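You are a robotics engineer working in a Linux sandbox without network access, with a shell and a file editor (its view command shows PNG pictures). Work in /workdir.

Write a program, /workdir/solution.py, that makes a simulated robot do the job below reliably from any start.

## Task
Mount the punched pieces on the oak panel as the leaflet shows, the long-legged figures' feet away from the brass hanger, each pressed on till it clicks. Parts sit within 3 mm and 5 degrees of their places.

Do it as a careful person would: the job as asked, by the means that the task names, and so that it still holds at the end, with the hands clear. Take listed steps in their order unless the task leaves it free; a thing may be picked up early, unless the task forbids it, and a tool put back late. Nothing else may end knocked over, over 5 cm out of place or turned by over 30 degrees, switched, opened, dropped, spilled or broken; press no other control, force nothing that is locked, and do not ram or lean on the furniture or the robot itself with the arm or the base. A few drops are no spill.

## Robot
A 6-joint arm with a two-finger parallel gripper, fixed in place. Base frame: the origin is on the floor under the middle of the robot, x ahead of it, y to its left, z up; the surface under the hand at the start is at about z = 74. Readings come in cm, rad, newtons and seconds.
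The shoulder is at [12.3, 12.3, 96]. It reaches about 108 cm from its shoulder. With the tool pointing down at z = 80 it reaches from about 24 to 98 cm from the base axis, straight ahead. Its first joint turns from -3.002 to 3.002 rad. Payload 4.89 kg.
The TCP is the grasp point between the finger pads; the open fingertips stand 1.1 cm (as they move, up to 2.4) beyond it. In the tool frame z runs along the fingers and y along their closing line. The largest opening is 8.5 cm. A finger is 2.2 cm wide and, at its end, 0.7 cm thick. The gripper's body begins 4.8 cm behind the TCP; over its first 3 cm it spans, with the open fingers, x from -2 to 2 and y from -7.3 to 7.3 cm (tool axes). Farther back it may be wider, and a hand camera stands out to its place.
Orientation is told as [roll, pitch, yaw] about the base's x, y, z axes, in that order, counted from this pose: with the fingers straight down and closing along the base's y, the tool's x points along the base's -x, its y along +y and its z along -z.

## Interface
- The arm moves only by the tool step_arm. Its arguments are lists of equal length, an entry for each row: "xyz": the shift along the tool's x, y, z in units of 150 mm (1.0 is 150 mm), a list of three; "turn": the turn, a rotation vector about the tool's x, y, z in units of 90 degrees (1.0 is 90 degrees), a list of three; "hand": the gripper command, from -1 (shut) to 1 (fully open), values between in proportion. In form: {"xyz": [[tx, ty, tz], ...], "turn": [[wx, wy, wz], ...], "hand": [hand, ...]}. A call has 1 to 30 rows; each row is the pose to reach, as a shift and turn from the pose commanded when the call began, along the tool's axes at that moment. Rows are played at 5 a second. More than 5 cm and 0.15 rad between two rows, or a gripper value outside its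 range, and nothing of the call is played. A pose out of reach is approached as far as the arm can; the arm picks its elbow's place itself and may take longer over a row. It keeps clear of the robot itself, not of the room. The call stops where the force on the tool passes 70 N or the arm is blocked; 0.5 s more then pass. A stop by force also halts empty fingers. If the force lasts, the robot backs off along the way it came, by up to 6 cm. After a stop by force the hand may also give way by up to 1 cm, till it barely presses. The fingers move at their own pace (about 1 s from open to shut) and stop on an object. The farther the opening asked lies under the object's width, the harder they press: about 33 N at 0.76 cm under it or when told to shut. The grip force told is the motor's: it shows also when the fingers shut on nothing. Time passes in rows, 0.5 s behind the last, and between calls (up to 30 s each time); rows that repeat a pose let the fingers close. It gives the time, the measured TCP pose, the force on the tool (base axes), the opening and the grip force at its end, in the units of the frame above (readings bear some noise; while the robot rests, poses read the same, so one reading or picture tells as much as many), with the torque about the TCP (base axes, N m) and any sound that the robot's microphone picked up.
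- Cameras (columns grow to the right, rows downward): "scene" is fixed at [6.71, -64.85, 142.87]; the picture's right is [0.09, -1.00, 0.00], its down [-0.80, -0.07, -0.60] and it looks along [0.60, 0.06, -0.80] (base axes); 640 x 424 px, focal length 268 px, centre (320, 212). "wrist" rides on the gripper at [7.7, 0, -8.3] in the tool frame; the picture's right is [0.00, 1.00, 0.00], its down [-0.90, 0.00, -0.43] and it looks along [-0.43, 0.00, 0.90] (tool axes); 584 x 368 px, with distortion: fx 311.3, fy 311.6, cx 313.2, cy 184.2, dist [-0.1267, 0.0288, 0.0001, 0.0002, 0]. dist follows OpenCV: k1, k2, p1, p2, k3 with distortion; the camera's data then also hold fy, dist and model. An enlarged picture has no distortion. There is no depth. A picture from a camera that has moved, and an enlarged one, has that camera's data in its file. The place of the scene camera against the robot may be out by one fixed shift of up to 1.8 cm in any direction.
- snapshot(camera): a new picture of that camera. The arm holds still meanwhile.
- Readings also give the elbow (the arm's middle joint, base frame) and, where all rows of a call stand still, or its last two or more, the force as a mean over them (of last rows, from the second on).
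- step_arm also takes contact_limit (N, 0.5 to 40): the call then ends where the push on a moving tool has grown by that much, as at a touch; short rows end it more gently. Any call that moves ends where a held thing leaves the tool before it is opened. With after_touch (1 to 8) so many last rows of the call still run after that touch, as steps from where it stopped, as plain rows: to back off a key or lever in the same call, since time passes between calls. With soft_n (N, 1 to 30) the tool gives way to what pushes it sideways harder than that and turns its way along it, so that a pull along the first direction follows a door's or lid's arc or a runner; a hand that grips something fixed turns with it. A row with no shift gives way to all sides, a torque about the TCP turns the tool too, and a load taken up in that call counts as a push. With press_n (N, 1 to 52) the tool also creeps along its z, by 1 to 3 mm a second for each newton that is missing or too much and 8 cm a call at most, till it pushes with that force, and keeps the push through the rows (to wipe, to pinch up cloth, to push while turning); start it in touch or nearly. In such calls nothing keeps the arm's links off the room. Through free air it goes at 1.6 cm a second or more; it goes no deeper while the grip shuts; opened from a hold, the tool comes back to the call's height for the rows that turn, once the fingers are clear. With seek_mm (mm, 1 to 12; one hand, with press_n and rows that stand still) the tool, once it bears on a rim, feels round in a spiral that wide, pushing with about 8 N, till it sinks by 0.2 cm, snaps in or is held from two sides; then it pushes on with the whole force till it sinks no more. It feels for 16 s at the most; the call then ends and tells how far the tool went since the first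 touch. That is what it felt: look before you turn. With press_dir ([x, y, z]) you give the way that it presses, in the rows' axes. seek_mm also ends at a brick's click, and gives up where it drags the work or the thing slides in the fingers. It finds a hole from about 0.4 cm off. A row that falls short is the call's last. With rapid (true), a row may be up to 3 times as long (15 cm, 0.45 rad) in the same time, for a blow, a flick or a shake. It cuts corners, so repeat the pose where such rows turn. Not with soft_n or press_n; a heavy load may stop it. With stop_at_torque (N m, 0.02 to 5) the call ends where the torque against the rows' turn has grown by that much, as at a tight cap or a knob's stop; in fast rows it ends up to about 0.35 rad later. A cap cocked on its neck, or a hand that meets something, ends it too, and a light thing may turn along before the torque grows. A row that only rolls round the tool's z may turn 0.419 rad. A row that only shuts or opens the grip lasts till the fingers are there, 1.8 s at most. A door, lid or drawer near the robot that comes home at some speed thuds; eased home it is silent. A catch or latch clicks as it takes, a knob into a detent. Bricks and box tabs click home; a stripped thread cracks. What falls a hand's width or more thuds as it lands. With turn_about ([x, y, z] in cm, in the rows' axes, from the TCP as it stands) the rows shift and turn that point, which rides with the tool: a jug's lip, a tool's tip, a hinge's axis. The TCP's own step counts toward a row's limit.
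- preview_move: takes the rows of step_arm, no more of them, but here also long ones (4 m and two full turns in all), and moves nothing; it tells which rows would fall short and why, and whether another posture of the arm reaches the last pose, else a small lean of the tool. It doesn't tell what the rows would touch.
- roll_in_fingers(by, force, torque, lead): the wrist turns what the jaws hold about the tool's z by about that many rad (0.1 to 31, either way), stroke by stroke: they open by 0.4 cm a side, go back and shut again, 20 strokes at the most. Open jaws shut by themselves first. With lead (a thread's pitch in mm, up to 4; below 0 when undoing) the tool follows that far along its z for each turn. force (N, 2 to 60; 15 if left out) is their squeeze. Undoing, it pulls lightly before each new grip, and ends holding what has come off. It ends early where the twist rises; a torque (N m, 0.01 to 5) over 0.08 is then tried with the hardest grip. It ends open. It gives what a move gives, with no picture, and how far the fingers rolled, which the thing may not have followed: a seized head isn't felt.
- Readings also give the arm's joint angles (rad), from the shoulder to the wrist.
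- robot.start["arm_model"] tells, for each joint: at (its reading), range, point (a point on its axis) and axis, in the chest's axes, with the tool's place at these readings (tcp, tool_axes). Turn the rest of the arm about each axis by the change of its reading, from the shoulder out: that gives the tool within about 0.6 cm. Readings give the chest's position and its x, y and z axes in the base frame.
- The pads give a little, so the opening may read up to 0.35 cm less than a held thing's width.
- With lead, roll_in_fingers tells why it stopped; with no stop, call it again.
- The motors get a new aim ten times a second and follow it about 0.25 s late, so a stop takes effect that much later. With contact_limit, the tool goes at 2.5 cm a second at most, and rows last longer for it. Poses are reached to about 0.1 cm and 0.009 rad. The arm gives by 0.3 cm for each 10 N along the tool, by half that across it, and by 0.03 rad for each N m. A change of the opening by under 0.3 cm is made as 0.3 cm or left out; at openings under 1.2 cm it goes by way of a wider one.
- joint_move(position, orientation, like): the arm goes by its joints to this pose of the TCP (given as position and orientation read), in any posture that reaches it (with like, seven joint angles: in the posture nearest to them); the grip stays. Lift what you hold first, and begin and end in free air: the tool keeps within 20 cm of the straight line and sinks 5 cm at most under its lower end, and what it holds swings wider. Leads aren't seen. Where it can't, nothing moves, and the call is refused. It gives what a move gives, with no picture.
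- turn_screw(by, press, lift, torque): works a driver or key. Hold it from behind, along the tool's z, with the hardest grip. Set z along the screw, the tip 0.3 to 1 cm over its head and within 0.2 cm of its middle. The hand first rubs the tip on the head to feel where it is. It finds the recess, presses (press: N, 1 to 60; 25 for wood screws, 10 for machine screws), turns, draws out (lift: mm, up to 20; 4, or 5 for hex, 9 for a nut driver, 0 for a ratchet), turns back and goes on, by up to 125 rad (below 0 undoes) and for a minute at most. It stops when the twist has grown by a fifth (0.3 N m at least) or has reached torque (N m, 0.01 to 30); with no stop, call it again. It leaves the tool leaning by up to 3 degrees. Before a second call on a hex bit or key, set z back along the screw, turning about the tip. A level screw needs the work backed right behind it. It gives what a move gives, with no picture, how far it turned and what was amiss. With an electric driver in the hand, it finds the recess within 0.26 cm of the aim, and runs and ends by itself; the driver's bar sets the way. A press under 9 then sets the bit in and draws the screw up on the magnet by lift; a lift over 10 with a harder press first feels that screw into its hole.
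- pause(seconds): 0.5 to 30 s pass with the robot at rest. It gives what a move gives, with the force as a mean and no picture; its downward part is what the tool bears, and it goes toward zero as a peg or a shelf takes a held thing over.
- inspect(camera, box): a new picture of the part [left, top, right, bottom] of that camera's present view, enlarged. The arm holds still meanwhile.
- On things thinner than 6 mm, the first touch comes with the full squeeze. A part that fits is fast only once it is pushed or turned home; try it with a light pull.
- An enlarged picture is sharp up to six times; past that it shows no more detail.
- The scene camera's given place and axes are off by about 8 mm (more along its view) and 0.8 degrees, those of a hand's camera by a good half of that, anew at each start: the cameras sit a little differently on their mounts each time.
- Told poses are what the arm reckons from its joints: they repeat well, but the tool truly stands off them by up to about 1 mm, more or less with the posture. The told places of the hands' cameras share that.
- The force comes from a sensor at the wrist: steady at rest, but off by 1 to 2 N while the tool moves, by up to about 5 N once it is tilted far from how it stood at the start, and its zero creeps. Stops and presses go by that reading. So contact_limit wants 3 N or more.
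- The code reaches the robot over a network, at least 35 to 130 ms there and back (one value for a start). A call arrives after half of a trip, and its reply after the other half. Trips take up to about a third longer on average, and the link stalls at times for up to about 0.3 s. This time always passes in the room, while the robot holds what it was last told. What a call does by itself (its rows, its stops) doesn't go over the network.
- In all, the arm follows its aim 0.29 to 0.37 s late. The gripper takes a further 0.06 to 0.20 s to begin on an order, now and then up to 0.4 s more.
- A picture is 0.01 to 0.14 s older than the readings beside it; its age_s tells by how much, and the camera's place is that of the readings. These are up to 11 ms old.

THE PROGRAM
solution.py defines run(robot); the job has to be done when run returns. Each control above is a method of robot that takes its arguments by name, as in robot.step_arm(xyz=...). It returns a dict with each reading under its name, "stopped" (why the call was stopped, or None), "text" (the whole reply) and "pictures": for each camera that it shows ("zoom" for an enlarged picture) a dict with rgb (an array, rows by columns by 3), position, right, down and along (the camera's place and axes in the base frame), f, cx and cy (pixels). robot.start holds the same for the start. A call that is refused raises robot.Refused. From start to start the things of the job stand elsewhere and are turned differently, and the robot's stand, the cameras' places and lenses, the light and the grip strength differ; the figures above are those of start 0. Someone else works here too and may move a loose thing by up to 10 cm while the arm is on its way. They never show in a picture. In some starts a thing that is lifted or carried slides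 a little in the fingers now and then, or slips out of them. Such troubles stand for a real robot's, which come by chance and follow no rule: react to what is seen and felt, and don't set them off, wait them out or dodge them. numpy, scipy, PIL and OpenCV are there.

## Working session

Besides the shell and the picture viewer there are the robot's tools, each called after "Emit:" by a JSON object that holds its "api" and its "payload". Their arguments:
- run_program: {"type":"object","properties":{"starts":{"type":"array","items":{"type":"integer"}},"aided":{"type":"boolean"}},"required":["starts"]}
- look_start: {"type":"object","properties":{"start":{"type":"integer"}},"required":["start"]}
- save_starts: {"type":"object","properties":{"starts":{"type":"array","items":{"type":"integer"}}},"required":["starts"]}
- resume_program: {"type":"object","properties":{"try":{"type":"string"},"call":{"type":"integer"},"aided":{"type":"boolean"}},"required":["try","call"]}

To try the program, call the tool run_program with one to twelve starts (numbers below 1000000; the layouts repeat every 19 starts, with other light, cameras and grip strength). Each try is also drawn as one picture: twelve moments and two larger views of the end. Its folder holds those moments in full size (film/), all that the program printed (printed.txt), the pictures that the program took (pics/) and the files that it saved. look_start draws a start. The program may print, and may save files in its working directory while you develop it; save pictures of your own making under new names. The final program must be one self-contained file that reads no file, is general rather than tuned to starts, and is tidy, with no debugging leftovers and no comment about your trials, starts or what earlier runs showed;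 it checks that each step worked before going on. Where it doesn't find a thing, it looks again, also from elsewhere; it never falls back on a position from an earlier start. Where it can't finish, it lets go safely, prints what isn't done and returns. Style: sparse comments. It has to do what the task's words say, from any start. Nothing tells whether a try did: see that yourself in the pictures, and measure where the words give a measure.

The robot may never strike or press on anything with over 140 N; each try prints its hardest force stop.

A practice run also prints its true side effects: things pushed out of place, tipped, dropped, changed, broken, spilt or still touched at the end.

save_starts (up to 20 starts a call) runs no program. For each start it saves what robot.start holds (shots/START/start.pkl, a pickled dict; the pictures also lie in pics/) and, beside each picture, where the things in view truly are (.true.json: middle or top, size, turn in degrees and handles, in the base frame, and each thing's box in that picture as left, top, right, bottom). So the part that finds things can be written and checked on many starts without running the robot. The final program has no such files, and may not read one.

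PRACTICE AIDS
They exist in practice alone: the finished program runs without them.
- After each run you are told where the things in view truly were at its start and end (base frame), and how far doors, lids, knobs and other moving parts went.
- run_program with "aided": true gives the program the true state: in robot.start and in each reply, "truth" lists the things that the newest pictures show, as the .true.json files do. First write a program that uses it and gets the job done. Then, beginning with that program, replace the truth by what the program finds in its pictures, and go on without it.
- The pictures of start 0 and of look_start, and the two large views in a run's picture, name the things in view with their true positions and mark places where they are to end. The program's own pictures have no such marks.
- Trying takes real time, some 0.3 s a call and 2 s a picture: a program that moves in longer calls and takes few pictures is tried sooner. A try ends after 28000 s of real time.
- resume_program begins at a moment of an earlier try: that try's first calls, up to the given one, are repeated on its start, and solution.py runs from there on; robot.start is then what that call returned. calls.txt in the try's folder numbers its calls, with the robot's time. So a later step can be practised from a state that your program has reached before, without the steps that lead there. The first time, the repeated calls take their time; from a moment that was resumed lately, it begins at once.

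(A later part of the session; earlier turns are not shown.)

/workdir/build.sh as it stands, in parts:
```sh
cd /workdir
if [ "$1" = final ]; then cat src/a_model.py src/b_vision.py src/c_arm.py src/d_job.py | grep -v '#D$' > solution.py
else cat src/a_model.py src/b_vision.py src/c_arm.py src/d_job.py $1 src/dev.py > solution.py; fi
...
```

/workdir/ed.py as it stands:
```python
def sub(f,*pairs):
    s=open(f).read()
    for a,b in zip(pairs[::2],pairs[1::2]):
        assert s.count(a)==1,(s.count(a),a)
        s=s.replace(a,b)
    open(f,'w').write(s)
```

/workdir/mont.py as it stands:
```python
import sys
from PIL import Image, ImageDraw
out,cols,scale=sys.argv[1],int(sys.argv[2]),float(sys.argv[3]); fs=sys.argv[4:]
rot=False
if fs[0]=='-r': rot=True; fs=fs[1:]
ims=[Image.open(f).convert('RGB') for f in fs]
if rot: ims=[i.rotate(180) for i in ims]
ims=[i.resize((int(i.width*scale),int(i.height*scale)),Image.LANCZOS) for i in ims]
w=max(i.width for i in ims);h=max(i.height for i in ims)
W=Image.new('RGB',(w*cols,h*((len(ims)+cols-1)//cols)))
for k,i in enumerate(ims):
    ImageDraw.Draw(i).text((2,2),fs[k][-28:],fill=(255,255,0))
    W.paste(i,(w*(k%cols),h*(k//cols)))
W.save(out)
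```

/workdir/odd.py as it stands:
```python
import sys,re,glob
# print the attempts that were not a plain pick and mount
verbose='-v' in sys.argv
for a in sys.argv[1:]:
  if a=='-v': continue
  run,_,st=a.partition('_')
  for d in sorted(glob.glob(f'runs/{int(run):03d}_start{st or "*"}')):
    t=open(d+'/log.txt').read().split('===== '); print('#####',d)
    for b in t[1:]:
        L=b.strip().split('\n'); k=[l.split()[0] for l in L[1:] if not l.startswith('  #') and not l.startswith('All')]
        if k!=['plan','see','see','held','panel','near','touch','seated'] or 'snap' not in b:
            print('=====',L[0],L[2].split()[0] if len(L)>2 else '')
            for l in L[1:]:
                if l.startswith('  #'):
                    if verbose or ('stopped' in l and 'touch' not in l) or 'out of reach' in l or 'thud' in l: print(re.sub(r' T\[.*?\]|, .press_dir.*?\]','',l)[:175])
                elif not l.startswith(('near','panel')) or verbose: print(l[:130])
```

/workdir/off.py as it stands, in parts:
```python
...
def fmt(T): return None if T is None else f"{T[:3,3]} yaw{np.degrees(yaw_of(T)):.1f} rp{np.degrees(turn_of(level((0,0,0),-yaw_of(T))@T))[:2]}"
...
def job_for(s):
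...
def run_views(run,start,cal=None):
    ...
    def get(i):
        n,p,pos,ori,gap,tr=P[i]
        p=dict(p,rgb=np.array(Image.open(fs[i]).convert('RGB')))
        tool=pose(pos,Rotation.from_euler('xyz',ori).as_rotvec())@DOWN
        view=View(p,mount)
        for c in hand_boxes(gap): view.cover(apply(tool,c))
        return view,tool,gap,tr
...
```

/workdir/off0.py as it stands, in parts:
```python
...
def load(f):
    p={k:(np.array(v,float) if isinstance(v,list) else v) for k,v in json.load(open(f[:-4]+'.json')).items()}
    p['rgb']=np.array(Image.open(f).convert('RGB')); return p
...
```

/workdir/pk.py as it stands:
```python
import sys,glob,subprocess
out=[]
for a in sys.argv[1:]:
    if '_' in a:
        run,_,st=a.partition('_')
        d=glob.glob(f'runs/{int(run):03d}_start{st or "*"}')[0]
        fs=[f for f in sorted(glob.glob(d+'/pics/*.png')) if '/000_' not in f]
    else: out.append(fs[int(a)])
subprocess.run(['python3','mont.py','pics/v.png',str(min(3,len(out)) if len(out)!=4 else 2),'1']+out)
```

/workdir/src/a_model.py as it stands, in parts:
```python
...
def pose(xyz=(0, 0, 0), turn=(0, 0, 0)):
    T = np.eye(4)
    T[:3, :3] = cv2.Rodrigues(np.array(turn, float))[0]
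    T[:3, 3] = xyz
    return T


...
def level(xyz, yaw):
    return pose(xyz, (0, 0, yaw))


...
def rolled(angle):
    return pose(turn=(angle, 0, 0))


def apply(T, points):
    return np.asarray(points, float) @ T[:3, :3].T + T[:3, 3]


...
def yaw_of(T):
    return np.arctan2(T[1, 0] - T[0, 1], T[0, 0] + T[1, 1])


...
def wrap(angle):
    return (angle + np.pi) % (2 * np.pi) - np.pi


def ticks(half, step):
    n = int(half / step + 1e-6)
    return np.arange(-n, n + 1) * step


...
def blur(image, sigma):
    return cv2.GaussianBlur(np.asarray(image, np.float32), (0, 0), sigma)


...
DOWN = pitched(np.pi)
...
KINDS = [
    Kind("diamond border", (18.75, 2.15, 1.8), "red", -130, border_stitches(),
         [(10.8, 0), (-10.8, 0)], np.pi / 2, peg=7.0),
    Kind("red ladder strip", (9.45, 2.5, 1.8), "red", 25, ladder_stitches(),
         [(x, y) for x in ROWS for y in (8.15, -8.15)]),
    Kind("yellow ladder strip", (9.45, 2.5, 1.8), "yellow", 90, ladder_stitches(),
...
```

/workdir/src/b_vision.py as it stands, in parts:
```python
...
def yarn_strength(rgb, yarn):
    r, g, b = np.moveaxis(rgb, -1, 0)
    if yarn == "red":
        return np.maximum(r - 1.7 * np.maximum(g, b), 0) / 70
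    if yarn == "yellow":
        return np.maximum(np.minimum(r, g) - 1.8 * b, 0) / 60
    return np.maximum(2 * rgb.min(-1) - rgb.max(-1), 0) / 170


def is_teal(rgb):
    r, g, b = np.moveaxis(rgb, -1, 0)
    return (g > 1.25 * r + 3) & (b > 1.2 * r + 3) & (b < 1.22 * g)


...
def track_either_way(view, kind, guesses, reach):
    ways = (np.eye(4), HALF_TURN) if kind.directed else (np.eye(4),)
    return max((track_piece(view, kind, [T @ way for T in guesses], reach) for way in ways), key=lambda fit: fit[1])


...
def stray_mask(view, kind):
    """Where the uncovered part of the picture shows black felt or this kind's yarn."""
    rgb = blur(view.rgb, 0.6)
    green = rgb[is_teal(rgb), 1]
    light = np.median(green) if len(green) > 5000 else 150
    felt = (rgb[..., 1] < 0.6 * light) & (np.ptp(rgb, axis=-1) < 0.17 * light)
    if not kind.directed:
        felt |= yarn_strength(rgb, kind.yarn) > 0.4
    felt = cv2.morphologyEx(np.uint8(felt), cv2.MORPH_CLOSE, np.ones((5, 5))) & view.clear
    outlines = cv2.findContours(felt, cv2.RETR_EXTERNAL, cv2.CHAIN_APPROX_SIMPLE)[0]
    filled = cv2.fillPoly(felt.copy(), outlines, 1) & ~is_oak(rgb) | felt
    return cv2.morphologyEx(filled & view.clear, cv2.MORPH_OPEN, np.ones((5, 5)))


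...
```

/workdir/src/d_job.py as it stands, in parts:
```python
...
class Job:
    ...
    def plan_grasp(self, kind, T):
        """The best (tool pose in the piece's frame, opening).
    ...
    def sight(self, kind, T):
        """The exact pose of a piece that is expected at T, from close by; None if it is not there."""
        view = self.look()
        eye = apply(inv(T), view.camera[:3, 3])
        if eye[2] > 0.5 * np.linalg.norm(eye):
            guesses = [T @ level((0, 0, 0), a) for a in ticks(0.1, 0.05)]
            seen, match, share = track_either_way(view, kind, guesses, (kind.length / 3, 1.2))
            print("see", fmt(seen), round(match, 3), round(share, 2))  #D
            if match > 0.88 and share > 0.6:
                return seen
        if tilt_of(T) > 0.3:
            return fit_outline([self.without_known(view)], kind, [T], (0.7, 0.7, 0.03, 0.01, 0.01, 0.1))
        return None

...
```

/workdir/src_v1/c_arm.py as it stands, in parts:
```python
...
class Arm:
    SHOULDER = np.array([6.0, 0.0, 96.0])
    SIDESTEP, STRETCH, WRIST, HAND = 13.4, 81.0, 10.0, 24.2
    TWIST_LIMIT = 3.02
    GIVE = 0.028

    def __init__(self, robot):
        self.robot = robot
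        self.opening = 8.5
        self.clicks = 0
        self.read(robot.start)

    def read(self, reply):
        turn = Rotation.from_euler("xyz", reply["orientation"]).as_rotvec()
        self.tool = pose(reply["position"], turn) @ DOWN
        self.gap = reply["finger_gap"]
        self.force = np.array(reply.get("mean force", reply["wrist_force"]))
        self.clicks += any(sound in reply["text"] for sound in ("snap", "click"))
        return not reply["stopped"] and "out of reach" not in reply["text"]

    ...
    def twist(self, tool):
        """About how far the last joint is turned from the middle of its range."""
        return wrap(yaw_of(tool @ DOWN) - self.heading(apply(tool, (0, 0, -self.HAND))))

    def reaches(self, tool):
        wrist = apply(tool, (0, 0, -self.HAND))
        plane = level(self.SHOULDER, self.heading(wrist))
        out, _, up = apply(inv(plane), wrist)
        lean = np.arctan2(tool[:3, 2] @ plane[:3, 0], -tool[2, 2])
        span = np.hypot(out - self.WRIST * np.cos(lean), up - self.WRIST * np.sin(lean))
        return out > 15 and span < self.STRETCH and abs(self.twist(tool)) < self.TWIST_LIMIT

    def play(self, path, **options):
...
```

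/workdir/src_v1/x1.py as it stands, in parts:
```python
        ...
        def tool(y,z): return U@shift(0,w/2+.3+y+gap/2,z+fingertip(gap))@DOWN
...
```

```bash
cd /workdir; python3 odd.py 12_7 | head -90 | cut -c1-170
```

```text
##### runs/012_start7
===== diamond border 0 #17
plan 0.02 0.0 3.14 1.8 0.0 0.0 0.0 0.0 0.0
see [71.08  7.8  76.55] yaw172.2 rp[ 0.03 -0.12] 0.998 1.0
see [71.1   7.79 76.55] yaw172.3 rp[-0.01 -0.09] 0.998 1.0
DROP 0.53 [59.43 -1.94 82.91] yaw-158.3 rp[-19.8   -0.08]
===== diamond border 0 #28
known [ 38.63 -27.89  76.45] yaw115.0 rp[ 2.51 -0.05] 1.0
known [59.24 -1.45 78.66] yaw20.5 rp[-1.56  3.04] 1.0
plan 0.04 0.0 3.14 1.8 0.0 0.0 0.0 0.0 0.0
see [ 38.65 -27.79  76.53] yaw115.0 rp[ 0.21 -0.09] 0.998 1.0
see [ 38.64 -27.83  76.52] yaw115.0 rp[ 0.13 -0.06] 0.998 1.0
held [ 2.09 -0.02 -1.52] yaw-179.8 rp[0.17 0.38] was [ 1.82  0.04 -1.51] yaw-179.7 rp[0.07 0.06] 0.974 0.79
touch [0.04 0.02 1.25] yaw-0.3 rp[0.17 0.45]
held [ 2.   -0.02 -1.24] yaw-179.7 rp[-1.26  7.28] was [ 2.09 -0.02 -1.52] yaw-179.8 rp[0.17 0.38] 0.978 0.73
touch [0.   0.03 2.29] yaw-0.0 rp[-0.15  0.31]
held [ 1.91 -0.05 -1.07] yaw-179.8 rp[-1.32 10.56] was [ 2.   -0.02 -1.24] yaw-179.7 rp[-1.26  7.28] 0.993 0.71
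touch [0.03 0.04 1.22] yaw-0.0 rp[0.06 0.08]
held [ 1.8  -0.04 -0.79] yaw-179.7 rp[-1.48 17.74] was [ 1.91 -0.05 -1.07] yaw-179.8 rp[-1.32 10.56] 0.996 0.68
lay [ 38.87 -33.56  76.53] yaw-135.0 rp[0. 0.] 0.9
held [ 1.8  -0.03 -0.78] yaw-179.8 rp[-1.24 17.53] was [ 1.8  -0.04 -0.79] yaw-179.7 rp[-1.48 17.74] 0.996 0.68
===== diamond border 1 #73
plan 0.19 0.0 0.0 1.8 0.0 0.0 0.0 0.0 0.0
see [59.42 -1.35 78.71] yaw19.6 rp[-1.45  3.07] 0.998 1.0
see [59.41 -1.32 78.73] yaw19.6 rp[-1.42  3.06] 0.998 1.0
DROP 0.27 [56.42 -3.37 83.21] yaw26.4 rp[29.59  2.42]
===== diamond border 1 #84
known [53.36 -0.87 78.16] yaw144.9 rp[ 1.72 20.53] 1.0
plan 0.12 0.0 3.14 1.8 0.0 0.0 0.0 0.0 0.0
see [53.37 -0.84 78.23] yaw144.6 rp[ 3.37 20.23] 0.998 1.0
see [53.37 -0.85 78.23] yaw144.6 rp[ 3.3  20.26] 0.998 1.0
held [ 1.43  0.07 -1.48] yaw179.8 rp[0.08 0.32] was [ 1.72 -0.02 -1.44] yaw-179.9 rp[-0.07  0.09] 0.993 0.8
touch [-0.01  0.03  0.56] yaw0.3 rp[-0.2   0.08]
held [ 1.44  0.05 -1.45] yaw-179.9 rp[-0.09  0.35] was [ 1.43  0.07 -1.48] yaw179.8 rp[0.08 0.32] 0.993 0.8
touch [-0.03  0.01  0.19] yaw-0.0 rp[-0.2  0.1]
seated [-0.01  0.03  0.09] yaw-0.1 rp[ 0.03 -0.24] 0.998 1
===== red ladder strip 2 #107
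plan 0.15 0.0 3.14 0.0 0.0 0.0 0.0 0.0 0.0
see [66.99 -1.72 76.57] yaw137.1 rp[ 0.04 -0.16] 0.993 1.0
see [67.   -1.72 76.57] yaw137.1 rp[-0.02 -0.14] 0.994 1.0
DROP 0.59 [63.13 -5.83 83.38] yaw136.0 rp[-34.97  -0.34]
===== red ladder strip 2 #118
known [ 26.42 -32.46  76.33] yaw18.8 rp[0.07 0.75] 0.98
known [ 54.68 -39.36  76.46] yaw96.3 rp[0.36 0.08] 0.98
known [102.     3.61  76.32] yaw126.8 rp[0.37 0.4 ] 0.98
known [63.13 -5.41 76.61] yaw140.6 rp[ 0.19 -0.71] 0.99
plan 3.99 0.0 3.14 -1.0 0.0 0.0 0.0 0.0 0.0
see [63.15 -5.4  76.62] yaw140.5 rp[ 0.08 -0.21] 0.993 1.0
see [63.13 -5.42 76.59] yaw140.5 rp[ 0.13 -0.18] 0.993 1.0
drag [1.91 2.31 0.  ] yaw0.0 rp[0. 0.]
===== red ladder strip 2 #131
known [ 26.42 -32.46  76.33] yaw18.8 rp[0.07 0.75] 0.98
known [ 54.68 -39.36  76.46] yaw96.3 rp[0.36 0.08] 0.98
known [102.     3.61  76.32] yaw126.8 rp[0.37 0.4 ] 0.98
known [64.75 -3.5  76.59] yaw140.2 rp[ 1.23 -0.39] 0.99
plan 0.12 0.0 3.14 0.0 0.0 0.0 0.0 0.0 0.0
see [64.77 -3.48 76.59] yaw140.2 rp[ 0.24 -0.22] 0.993 1.0
see [64.77 -3.48 76.61] yaw140.2 rp[ 0.06 -0.32] 0.992 1.0
held [ 0.    0.18 -1.5 ] yaw-180.0 rp[0.09 0.06] was [-0.   -0.08 -1.51] yaw179.9 rp[0.18 0.19] 0.982 0.98
touch [ 0.03 -0.01  0.2 ] yaw0.2 rp[ 0.02 -0.22]
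seated [ 0.04 -0.    0.03] yaw0.2 rp[0.17 0.02] 0.992 1
===== red ladder strip 3 #149
plan 0.17 0.0 3.14 0.0 0.0 0.0 0.0 0.0 0.0
see [ 54.6  -39.4   76.57] yaw96.3 rp[-0.1  -0.08] 0.991 1.0
see [ 54.58 -39.39  76.57] yaw96.3 rp[ 0.   -0.08] 0.99 1.0
DROP 0.94 [ 56.1  -26.91  83.73] yaw135.2 rp[-40.91  -0.14]
===== red ladder strip 3 #160
stray [ 56.81 -26.22  75.85] yaw135.0 rp[0. 0.]
outline [ 56.38 -26.21  77.45] yaw133.1 rp[-0.   1.7] [0.92 0.05 1.  ] [0.07 0.76 1.  ]
evidence -0.13540277381376592
evidence 0.0
known [ 26.42 -32.46  76.33] yaw18.8 rp[0.07 0.75] 0.98
known [102.     3.61  76.32] yaw126.8 rp[0.37 0.4 ] 0.98
known [ 56.4  -26.23  76.55] yaw-46.9 rp[  0.  178.3] 2.0
plan 0.03 2.0 3.14 0.0 0.0 0.0 0.0 0.0 0.0
outline [ 56.33 -26.14  77.49] yaw-46.7 rp[  0.  178.2] [0.89 0.   1.  ] [0.1  0.68 1.  ]
outline [ 56.3  -26.11  77.52] yaw-45.8 rp[  0.   178.36] [0.87 0.   1.  ] [0.07 0.72 1.  ]
lay [ 48.76 -32.14  74.73] yaw0.0 rp[ 68.88 166.3 ] 0.35
===== red ladder strip 3 #178
plan 0.02 2.0 3.14 0.0 0.79 0.0 0.0 0.0 0.0
outline [ 49.02 -31.88  75.66] yaw-43.1 rp[ -0.   179.86] [0.99 0.   1.  ] [0.22 0.76 1.  ]
outline [ 48.99 -31.94  75.68] yaw-44.5 rp[ -0.   179.98] [0.99 0.   1.  ] [0.28 0.73 1.  ]
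===== red ladder strip 3 #183
stray [ 49.47 -31.79  75.85] yaw135.0 rp[0. 0.]
outline [ 48.96 -31.82  75.44] yaw135.0 rp[ 0.   -0.55] [0.97 0.03 1.  ] [0.13 0.87 1.  ]
evidence -0.14415730135876814
evidence 0.0
known [ 26.32 -32.48  76.33] yaw18.9 rp[-0.05  0.54] 0.98
known [102.     3.61  76.32] yaw126.8 rp[0.37 0.4 ] 0.98
known [ 48.95 -31.82  74.54] yaw-45.0 rp[   0.   -179.45] 2.0
```

```bash
cd /workdir; awk '/#135 /,/#144 /' runs/012_start12/log.txt | cut -c1-200; echo; awk '/#178 /,/#197 /' runs/012_start7/log.txt | cut -c1-200; echo; awk '/#61 /,/#71 /' runs/012_start3/log.txt | grep '#'| cut -c1-200
```

```text
  #135 t297.6 n25  p[102.65, -10.41, 83.49] o[0.056, -0.435, 0.236] F[0.97, -0.27, -0.4] T[0.02, 0.08, 0.03] g3.33/0.1
  #136 snapshot pic38
see [107.87  -8.47  76.35] yaw13.8 rp[7.68 4.8 ] 0.974 1.0
  #137 t299.0 n3  p[103.62, -9.49, 80.57] o[0.037, -0.417, 0.223] F[0.82, -0.77, -0.51] T[0.06, 0.09, 0.02] g3.33/0.1
  #138 snapshot pic39
===== red ladder strip 4
  #139 t301.6 n9  p[99.81, -6.85, 93.95] o[0.004, -0.197, -0.213] F[-0.28, -0.6, 0.2] T[0.1, 0.04, 0.0] g8.51/0.1
  #140 snapshot pic40
known [ 67.51 -40.94  76.41] yaw71.9 rp[0.77 0.14] 0.67
known [107.92  -8.5   76.29] yaw13.9 rp[7.85 4.65] 0.98
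plan 5.55 0.0 0.0 0.0 -0.6 0.0 0.0 0.0 0.0
  #141 t305.0 n8  p[103.58, -10.59, 83.51] o[0.155, -0.518, 0.155] F[1.05, -0.26, -0.28] T[0.04, 0.09, 0.02] g3.29/0.2
  #142 snapshot pic41
===== red ladder strip 4
  #143 t307.4 n8  p[99.29, -6.63, 93.97] o[0.003, -0.199, -0.211] F[-0.39, -0.74, 0.07] T[0.09, 0.03, 0.01] g8.51/0.1
  #144 snapshot pic42

  #178 t348.6 n10  p[53.44, -36.81, 82.39] o[0.0, 0.784, -0.781] F[1.05, 1.4, 0.68] T[-0.26, -0.07, 0.15] g3.92/0.0
  #179 snapshot pic48
outline [ 49.02 -31.88  75.66] yaw-43.1 rp[ -0.   179.86] [0.99 0.   1.  ] [0.22 0.76 1.  ]
  #180 t350.3 n4  p[51.88, -34.6, 79.82] o[0.0, 0.785, -0.754] F[1.29, 1.47, 0.22] T[-0.21, 0.05, 0.21] g3.92/0.1
  #181 snapshot pic49
outline [ 48.99 -31.94  75.68] yaw-44.5 rp[ -0.   179.98] [0.99 0.   1.  ] [0.28 0.73 1.  ]
===== red ladder strip 3
  #182 t353.1 n9  p[48.54, -31.86, 96.1] o[0.004, 0.253, -0.894] F[0.37, 0.61, -1.03] T[-0.07, 0.05, 0.02] g8.5/0.1
  #183 snapshot pic50
stray [ 49.47 -31.79  75.85] yaw135.0 rp[0. 0.]
  #184 t358.8 n19  p[52.83, -31.25, 91.97] o[0.002, -0.003, -2.983] F[-0.54, 0.22, -0.45] T[-0.07, -0.12, 0.01] g8.5/0.0
  #185 snapshot pic51
  #186 t363.4 n19  p[47.33, -29.1, 91.89] o[0.003, -0.007, -0.885] F[0.21, 0.23, -0.12] T[-0.01, 0.07, 0.03] g8.5/0.0
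  #187 snapshot pic52
  #188 t368.0 n19  p[48.2, -35.02, 91.9] o[0.001, -0.003, 1.218] F[-0.06, 0.84, -0.32] T[-0.19, -0.04, 0.0] g8.5/0.1
  #189 snapshot pic53
outline [ 48.96 -31.82  75.44] yaw135.0 rp[ 0.   -0.55] [0.97 0.03 1.  ] [0.13 0.87 1.  ]
evidence -0.14415730135876814
evidence 0.0
known [ 26.32 -32.48  76.33] yaw18.9 rp[-0.05  0.54] 0.98
known [102.     3.61  76.32] yaw126.8 rp[0.37 0.4 ] 0.98
known [ 48.95 -31.82  74.54] yaw-45.0 rp[   0.   -179.45] 2.0
plan 0.02 2.0 3.14 0.0 0.79 0.0 0.0 0.0 0.0
  #190 t379.0 n21  p[53.64, -36.57, 82.07] o[-0.004, 0.796, -0.787] F[1.23, 1.75, 0.78] T[-0.3, 0.02, 0.25] g3.95/0.0
  #191 snapshot pic54
outline [ 48.98 -31.87  75.46] yaw-43.4 rp[  -0.   -179.31] [0.99 0.   1.  ] [0.25 0.73 1.  ]
  #192 t380.7 n4  p[51.9, -34.6, 79.49] o[-0.003, 0.797, -0.763] F[1.46, 1.11, 0.57] T[-0.19, 0.05, 0.21] g3.95/0.0
  #193 snapshot pic55
outline [ 48.95 -31.94  75.53] yaw-45.0 rp[   0.   -178.98] [0.99 0.   1.  ] [0.31 0.69 1.  ]
===== red ladder strip 3
  #194 t383.6 n10  p[48.7, -31.6, 96.19] o[-0.002, 0.251, -0.888] F[0.37, 0.96, -0.19] T[-0.18, 0.01, 0.03] g8.5/0.0
  #195 snapshot pic56
stray [ 49.47 -31.79  75.85] yaw135.0 rp[0. 0.]
  #196 t389.4 n19  p[52.91, -31.2, 91.92] o[-0.005, -0.002, -2.984] F[-0.29, 0.32, -0.37] T[-0.1, -0.09, 0.02] g8.5/0.0
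  #197 snapshot pic57

  #61 snapshot pic18
  #62 t135.7 n20  p[44.32, -48.69, 91.73] o[-0.002, 0.0, 3.01] F[-0.33, -0.14, 0.43] T[0.01, -0.02, -0.02] g8.53/0.1
  #63 snapshot pic19
  #64 t140.4 n19  p[39.51, -45.04, 91.82] o[0.002, -0.002, -1.175] F[-0.01, -0.21, -0.21] T[0.04, 0.02, 0.01] g8.53/0.1
  #65 snapshot pic20
  #66 t145.0 n19  p[38.77, -51.07, 91.8] o[0.004, 0.0, 0.928] F[0.06, 0.19, 0.13] T[-0.06, 0.03, -0.01] g8.53/0.0
  #67 snapshot pic21
  #68 t158.1 n19  p[36.56, -51.31, 83.86] o[0.494, 0.005, -0.892] F[-1.38, -1.16, 0.37] T[0.14, -0.13, -0.01] g3.32/0.1
  #69 snapshot pic22
  #70 t160.6 n8  p[39.57, -48.42, 96.03] o[-0.007, 0.246, -1.197] F[-1.05, 0.12, 0.58] T[0.01, -0.12, -0.04] g8.53/0.1
  #71 snapshot pic23
```

```bash
cd /workdir; python3 pk.py 12_12 38 39 41 12_7 49 12_3 18 19 20 21 22
```

```text
(no output)
```

View /workdir/pics/v.png

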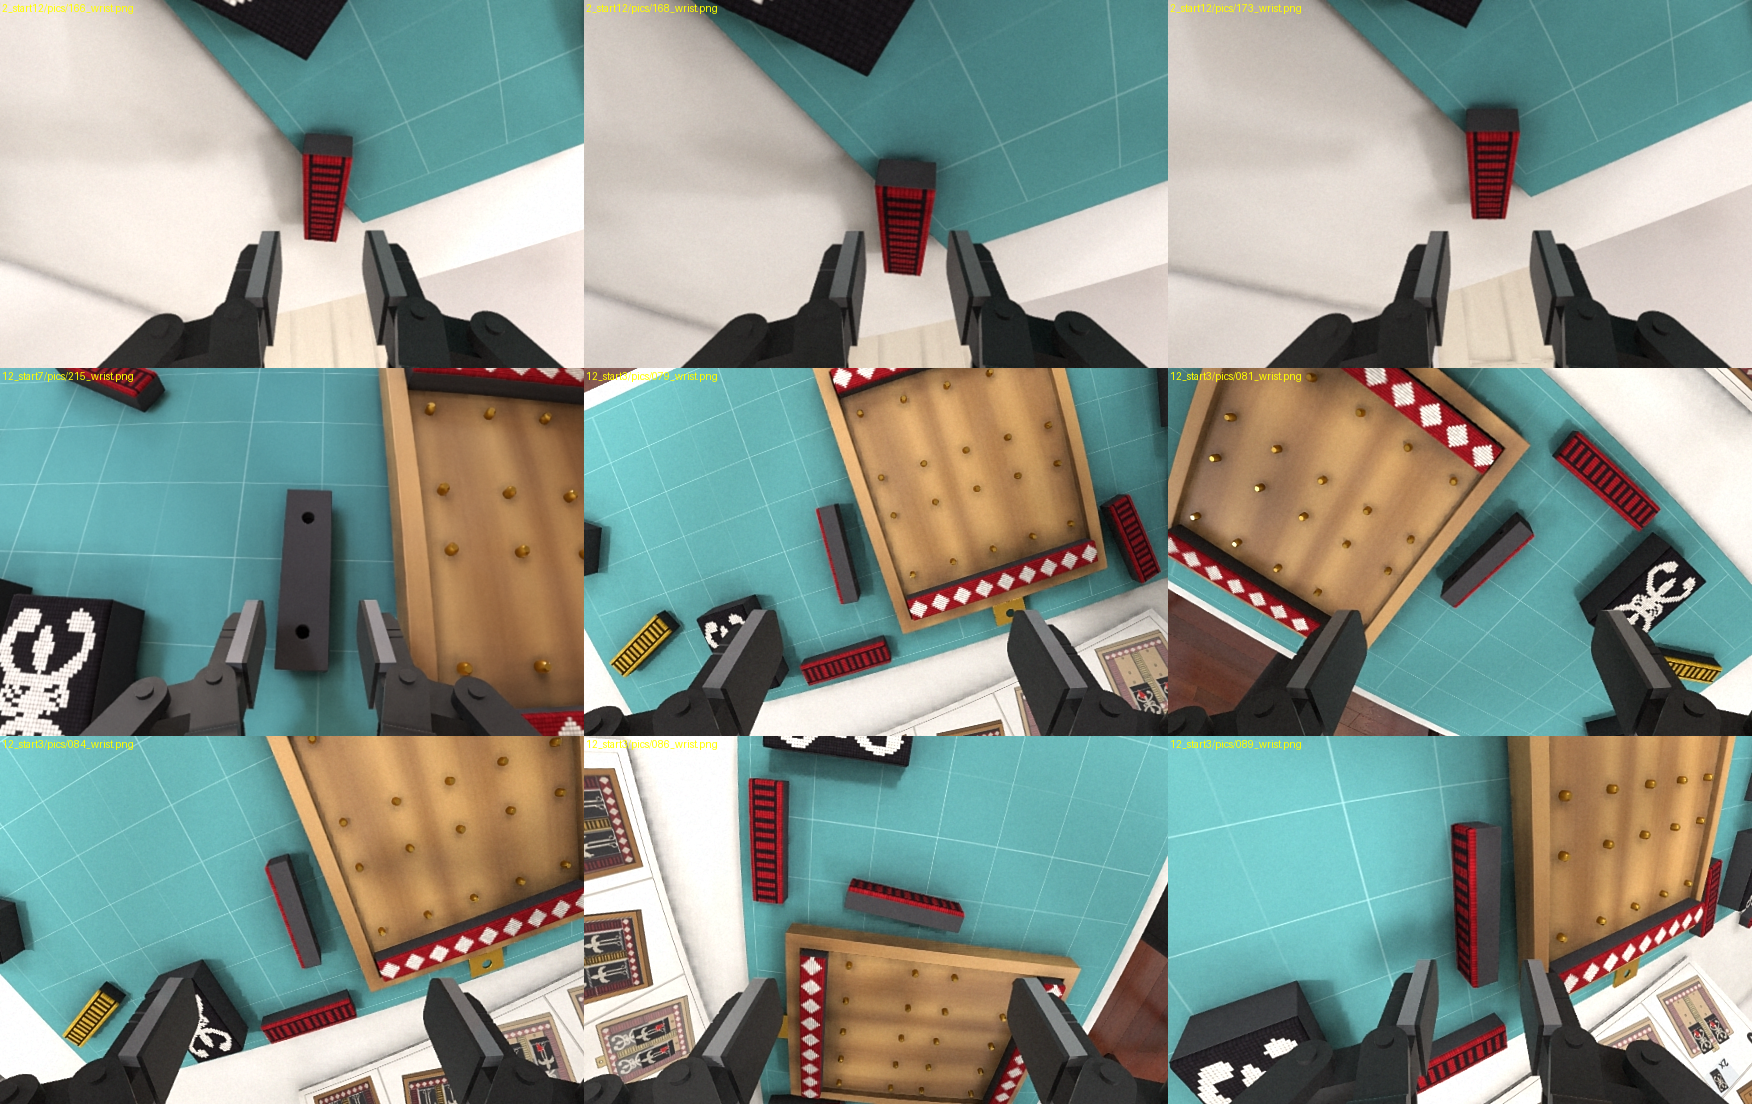

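```bash
cd /workdir; cat > t10.py <<'E'
exec(open('off.py').read())
ims=[]
for a in sys.argv[1:]:
    if '_' in a:
        run,st,k=map(int,a.split('_')); get,panel,mount=run_views(run,st); kind=KINDS[k]
    else:
        v=get(int(a))[0]; m=stray_mask(v,kind); im=v.rgb.copy(); im[m>0]=im[m>0]*.5+(120,0,120); im[v.clear==0]*=.5
        ims.append(im)
while len(ims)%3: ims.append(ims[0]*0)
Image.fromarray(np.uint8(np.vstack([np.hstack(ims[i:i+3]) for i in range(0,len(ims),3)]).clip(0,255))).save('pics/v.png')
E
python3 t10.py 12_7_1 49 12_3_1 18 19 20 21 22
```

```text
(no output)
```

View /workdir/pics/v.png

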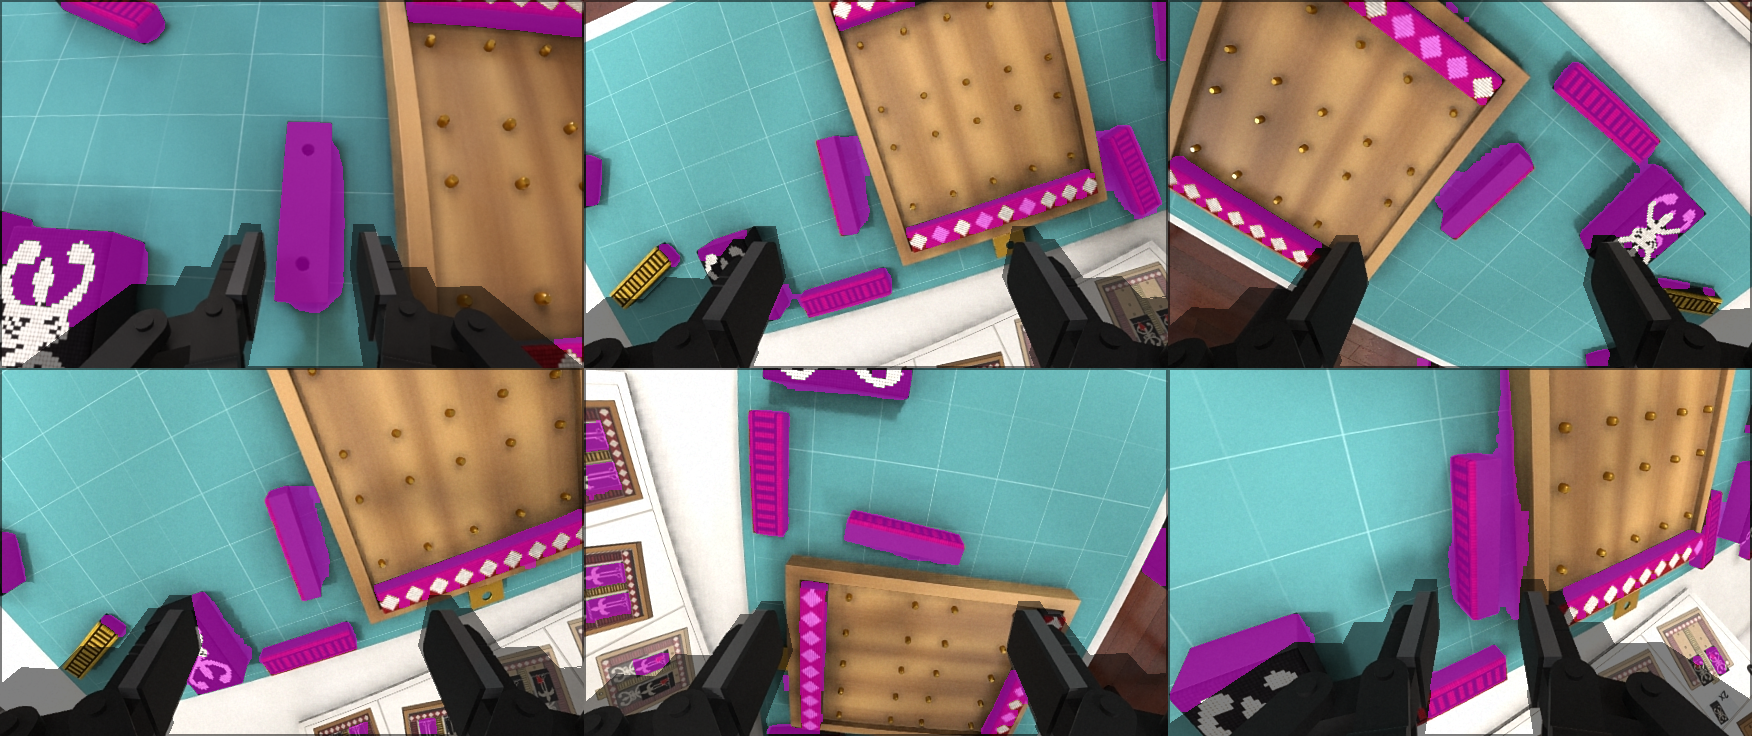

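```bash
cd /workdir; cat > t11.py <<'E'
exec(open('off.py').read())
for st,i,row,cols in ((7,49,220,range(270,375,7)),(3,22,170,range(270,365,6)),(3,18,190,range(232,290,4))):
    get,panel,mount=run_views(12,st); v=get(i)[0]; rgb=blur(v.rgb,.6)
    print('mat',np.median(rgb[is_teal(rgb)],0))
    print(*[f'{rgb[row,c].astype(int)}{rgb[row,c,1]/rgb[row,c,0]:.2f}' for c in cols])
for d in sorted(glob.glob('shots/*/start.pkl')):
    p=pickle.load(open(d,'rb'))['pictures']['wrist']; rgb=blur(p['rgb'],.6); t=is_teal(rgb)
    if t.sum()<5000: continue
    m=np.median(rgb[t],0); w=rgb[(rgb.min(-1)>150)&(rgb.max(-1)<245)]; w=np.median(w,0) if len(w) else m*0+1
    print(d[6:8],m,round(m[1]/m[0],2),w,round(w[1]/w[0],2))
E
python3 t11.py
```

```text
mat [ 91.51 157.88 162.93]
[ 71 120 125]1.69 [ 60 100 105]1.66 [65 61 65]0.94 [64 60 64]0.94 [65 62 64]0.95 [63 59 63]0.94 [66 62 66]0.94 [64 61 64]0.95 [64 59 63]0.93 [26 40 36]1.56 [37 57 52]1.53 [59 94 95]1.59 [ 65 108 110]1.66 [ 68 112 116]1.64 [ 69 115 119]1.66
mat [113.88 193.29 193.92]
[ 83 139 138]1.66 [ 70 119 120]1.68 [61 99 99]1.63 [57 11 14]0.20 [53 16 19]0.31 [49 11 16]0.24 [146  21  30]0.15 [68 67 68]0.98 [69 68 70]0.98 [67 63 67]0.94 [68 68 69]1.00 [31 49 47]1.60 [28 42 40]1.51 [46 42 32]0.92 [67 53 34]0.80 [66 51 33]0.77
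mat [104.11 178.5  178.47]
[ 94 156 158]1.66 [ 88 148 148]1.68 [ 83 138 139]1.66 [122  87  90]0.71 [94 67 70]0.72 [79 76 78]0.96 [78 77 78]0.98 [80 76 78]0.96 [32 29 29]0.90 [31 41 41]1.32 [36 59 58]1.61 [38 62 64]1.65 [42 69 67]1.65 [58 93 92]1.60 [60 98 97]1.63
0/ [ 69.15 117.95 117.8 ] 1.71 [181.02 172.5  165.91] 0.95
1/ [55.41 96.26 94.27] 1.74 [180.63 176.29 167.86] 0.98
10 [ 53.2   97.21 107.92] 1.83 [167.29 166.76 175.43] 1.0
11 [ 57.2  104.41 108.41] 1.83 [165.49 166.79 165.86] 1.01
12 [ 73.28 125.06 125.85] 1.71 [203.55 195.18 188.94] 0.96
13 [ 91.63 154.43 156.21] 1.69 [218.71 208.91 203.75] 0.96
14 [55.79 98.2  96.71] 1.76 [177.45 171.69 162.28] 0.97
15 [ 88.13 152.3  156.96] 1.73 [221.27 217.31 215.35] 0.98
16 [ 75.3  144.55 155.97] 1.92 [185.79 196.56 203.  ] 1.06
17 [ 63.55 106.97 103.37] 1.68 [201.53 190.39 179.33] 0.94
18 [ 61.72 112.04 123.53] 1.82 [184.91 184.09 191.71] 1.0
2/ [ 94.28 162.24 161.02] 1.72 [227.75 223.85 214.51] 0.98
3/ [ 93.58 161.22 161.59] 1.72 [221.31 214.78 206.68] 0.97
4/ [ 92.83 167.09 174.87] 1.8 [210.95 213.   213.68] 1.01
5/ [ 75.78 132.82 144.41] 1.75 [213.59 208.22 216.01] 0.97
6/ [ 61.09 109.09 113.97] 1.79 [187.05 184.25 184.23] 0.99
7/ [ 71.22 119.98 120.42] 1.68 [210.44 199.48 192.89] 0.95
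8/ [ 83.03 145.62 148.29] 1.75 [212.24 208.81 204.36] 0.98
9/ [ 70.33 128.57 135.67] 1.83 [197.24 194.31 193.42] 0.99
```

```bash
cd /workdir; cat ed.py; cat t3.py; python3 - <<'E'
from ed import sub
sub('src/c_arm.py','''    TWIST_LIMIT = 3.02
''','''    TWIST_LIMIT, HEADING_LIMIT = 3.02, 1.83
''','''        """About how far the last joint is turned from the middle of its range."""
        return wrap(yaw_of(tool @ DOWN) - self.heading(apply(tool, (0, 0, -self.HAND))))

    def reaches(self, tool):
        wrist = apply(tool, (0, 0, -self.HAND))
        plane = level(self.SHOULDER, self.heading(wrist))
''','''        """How far the last joint is turned from the middle of its range."""
        heading = self.heading(apply(tool, (0, 0, -self.HAND)))
        x, y = np.array([-np.sin(heading), np.cos(heading)]) @ tool[:2, :2]
        return np.arctan2(-x, y)

    def reaches(self, tool):
        """Whether the pose is within the arm's length and joint ranges, and clear of the robot's body."""
        wrist = apply(tool, (0, 0, -self.HAND))
        heading = self.heading(wrist)
        plane = level(self.SHOULDER, heading)
''','''        return out > 15 and span < self.STRETCH and abs(self.twist(tool)) < self.TWIST_LIMIT
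''','''        nearest = np.interp(up, (5, 25), (24, 15)) + abs(lean) * np.interp(up, (0, 8), (18, 3))
        return (out > nearest and span < self.STRETCH and abs(heading) < self.HEADING_LIMIT
                and abs(self.twist(tool)) < self.TWIST_LIMIT)
''')
sub('src/b_vision.py','''    felt = (rgb[..., 1] < 0.6 * light) & (np.ptp(rgb, axis=-1) < 0.17 * light)
''','''    r, g, b = np.moveaxis(rgb, -1, 0)
    felt = (g < 0.6 * light) & (g < 1.25 * r + 2) & (r < 1.3 * b + 4)
''')
sub('src/d_job.py','eye[2] > 0.5 * np.linalg.norm(eye)','eye[2] > 0.25 * np.linalg.norm(eye)')
E
python3 t10.py 12_7_1 49 12_3_1 18 19 20 21 22; cat > t12.py <<'E'
exec(open('off.py').read())
get,panel,mount=run_views(12,12); kind=KINDS[1]
T=level((107.92,-8.5,76.29),np.radians(13.9))@pose(turn=np.radians((7.8,4.6,0)))
for i in (38,39,41):
    seen,m,s=track_either_way(get(i)[0],kind,[T @ level((0, 0, 0), a) for a in ticks(0.1, 0.05)],(kind.length/3,1.2)); print(fmt(seen),m,s)
j=job_for(14); kind=KINDS[0]; j.loose=[p for p in j.loose if p.kind is not kind]
T=level((6.04,-40.79,76.18),np.radians(43.8))@rolled(np.radians(-19.1))
t=time.time();h,o=j.plan_grasp(kind,T);print(fmt(T@h@DOWN),o,time.time()-t)
E
python3 t12.py; python3 t3.py | cut -c1-200
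```

```text
def sub(f,*pairs):
    s=open(f).read()
    for a,b in zip(pairs[::2],pairs[1::2]):
        assert s.count(a)==1,(s.count(a),a)
        s=s.replace(a,b)
    open(f,'w').write(s)
exec(open('off.py').read())
for s in range(19):
    j=job_for(s); print('==',s,len(j.loose))
    for p in list(j.loose):
        j.loose.remove(p)
        b=io.StringIO()
        try:
            with contextlib.redirect_stdout(b): j.plan_grasp(p.kind,p.pose)
            w=b.getvalue().split()
            if float(w[1])>1.2:
                rel=np.degrees(wrap(2*(yaw_of(p.pose)-j.arm.heading(p.pose[:3,3])))/2)
                print('  ',p.kind.name[:8],p.t['centre'],'r',round(np.hypot(*(p.pose[:2,3]-(6,0))),1),'rel',round(rel),'tilt',p.t['tilt'],'mat',apply(inv(j.mat),p.pose[:3,3])[:2],*[round(float(x),2) for x in w[1:]])
        except Failed as e: print('  ',p.kind.name,p.t['centre'],e)
[107.86  -8.47  76.35] yaw13.8 rp[7.67 4.8 ] 0.974171011757509 1.0
[107.83  -8.49  76.4 ] yaw13.8 rp[7.64 4.84] 0.9543995287886066 1.0
[107.82  -8.5   76.42] yaw13.8 rp[7.67 4.86] 0.966655243738848 1.0
plan 7.02 0.0 3.14 2.8 -0.3 -0.2 0.0 0.0 0.0
[  8.59 -38.39  77.45] yaw-137.4 rp[  7.76 -17.09] 3.0300000000000002 0.26784634590148926
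== 0 12
   red ladd [37.5, -65.3, 75.3] r 72.5 rel -47 tilt 11 mat [ 17.89 -26.38] 2.06 0.0 3.14 1.0 0.0 0.0 0.0 0.0 0.52
== 1 12
   horned f [83.9, 7.1, 76.3] r 78.2 rel -3 tilt 0 mat [ 6.75 47.2 ] 1.46 0.0 0.0 0.0 0.0 0.0 -0.07 0.0 0.0
   long-leg [35.2, -45.9, 76.1] r 54.4 rel 3 tilt 0 mat [  9.79 -24.71] 2.01 0.0 0.0 0.0 0.0 0.0 0.14 0.0 0.0
== 2 12
== 3 12
== 4 12
== 5 12
== 6 12
== 7 12
   red ladd [101.6, 3.4, 75.5] r 95.7 rel -47 tilt 0 mat [17.11 47.73] 4.71 0.0 3.14 1.0 -0.3 0.0 0.0 0.0 0.0
== 8 12
   red ladd [102.6, -19.4, 75.5] r 98.5 rel -84 tilt 0 mat [17.56 38.87] 7.04 0.0 0.0 0.0 0.0 0.3 0.0 0.0 0.0
   yellow l [99.6, -6.1, 75.5] r 93.8 rel 50 tilt 0 mat [ 5.94 46.  ] 3.92 0.0 3.14 1.0 -0.1 0.0 0.0 0.0 0.0
== 9 12
   red ladd [102.9, -4.3, 75.5] r 97.0 rel 62 tilt 0 mat [ 7.21 41.44] 4.95 0.0 3.14 0.0 -0.4 0.0 0.0 0.0 0.0
   yellow l [100.7, -17.9, 75.5] r 96.4 rel -80 tilt 0 mat [15.27 30.26] 5.82 0.0 3.14 0.0 0.0 0.2 0.0 0.0 0.0
== 10 12
   red ladd [99.2, -7.7, 75.5] r 93.5 rel -52 tilt 0 mat [22.25 36.48] 5.09 0.0 3.14 2.0 -0.2 0.0 0.0 0.0 0.0
   red ladd [63.5, -43.7, 75.5] r 72.2 rel -83 tilt 0 mat [ 23.64 -14.2 ] 19.54 0.0 0.0 1.0 0.0 0.0 0.0 0.0 6.28
== 11 12
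== 12 12
   red ladd [107.6, -8.3, 75.5] r 101.9 rel 25 tilt 9 mat [19.02 41.58] 5.13 0.0 3.14 0.0 -0.5 0.0 0.0 0.0 0.0
== 13 12
   red ladd [98.7, 3.8, 75.5] r 92.8 rel 59 tilt 0 mat [ 4.53 44.02] 2.57 0.0 3.14 3.0 0.0 0.0 0.0 0.0 0.0
   yellow l [58.8, -58.2, 75.3] r 78.6 rel 87 tilt 10 mat [ 20.15 -28.04] 8.77 0.0 0.0 2.0 0.0 0.0 0.0 0.0 2.44
   long-leg [97.6, -17.1, 76.1] r 93.2 rel -11 tilt 0 mat [18.53 28.46] 2.31 0.0 3.14 3.0 0.0 0.0 0.0 0.0 0.0
== 14 12
   diamond  [6.4, -40.9, 75.2] r 40.9 rel -27 tilt 19 mat [-19.86 -33.62] 3.59 0.0 0.0 5.5 0.0 0.0 0.0 0.0 0.0
   yellow l [26.0, -61.1, 75.5] r 64.3 rel 33 tilt 0 mat [  8.29 -33.79] 2.66 0.0 0.0 -2.0 0.0 0.0 0.0 0.0 0.0
== 15 12
== 16 12
== 17 12
== 18 12
```

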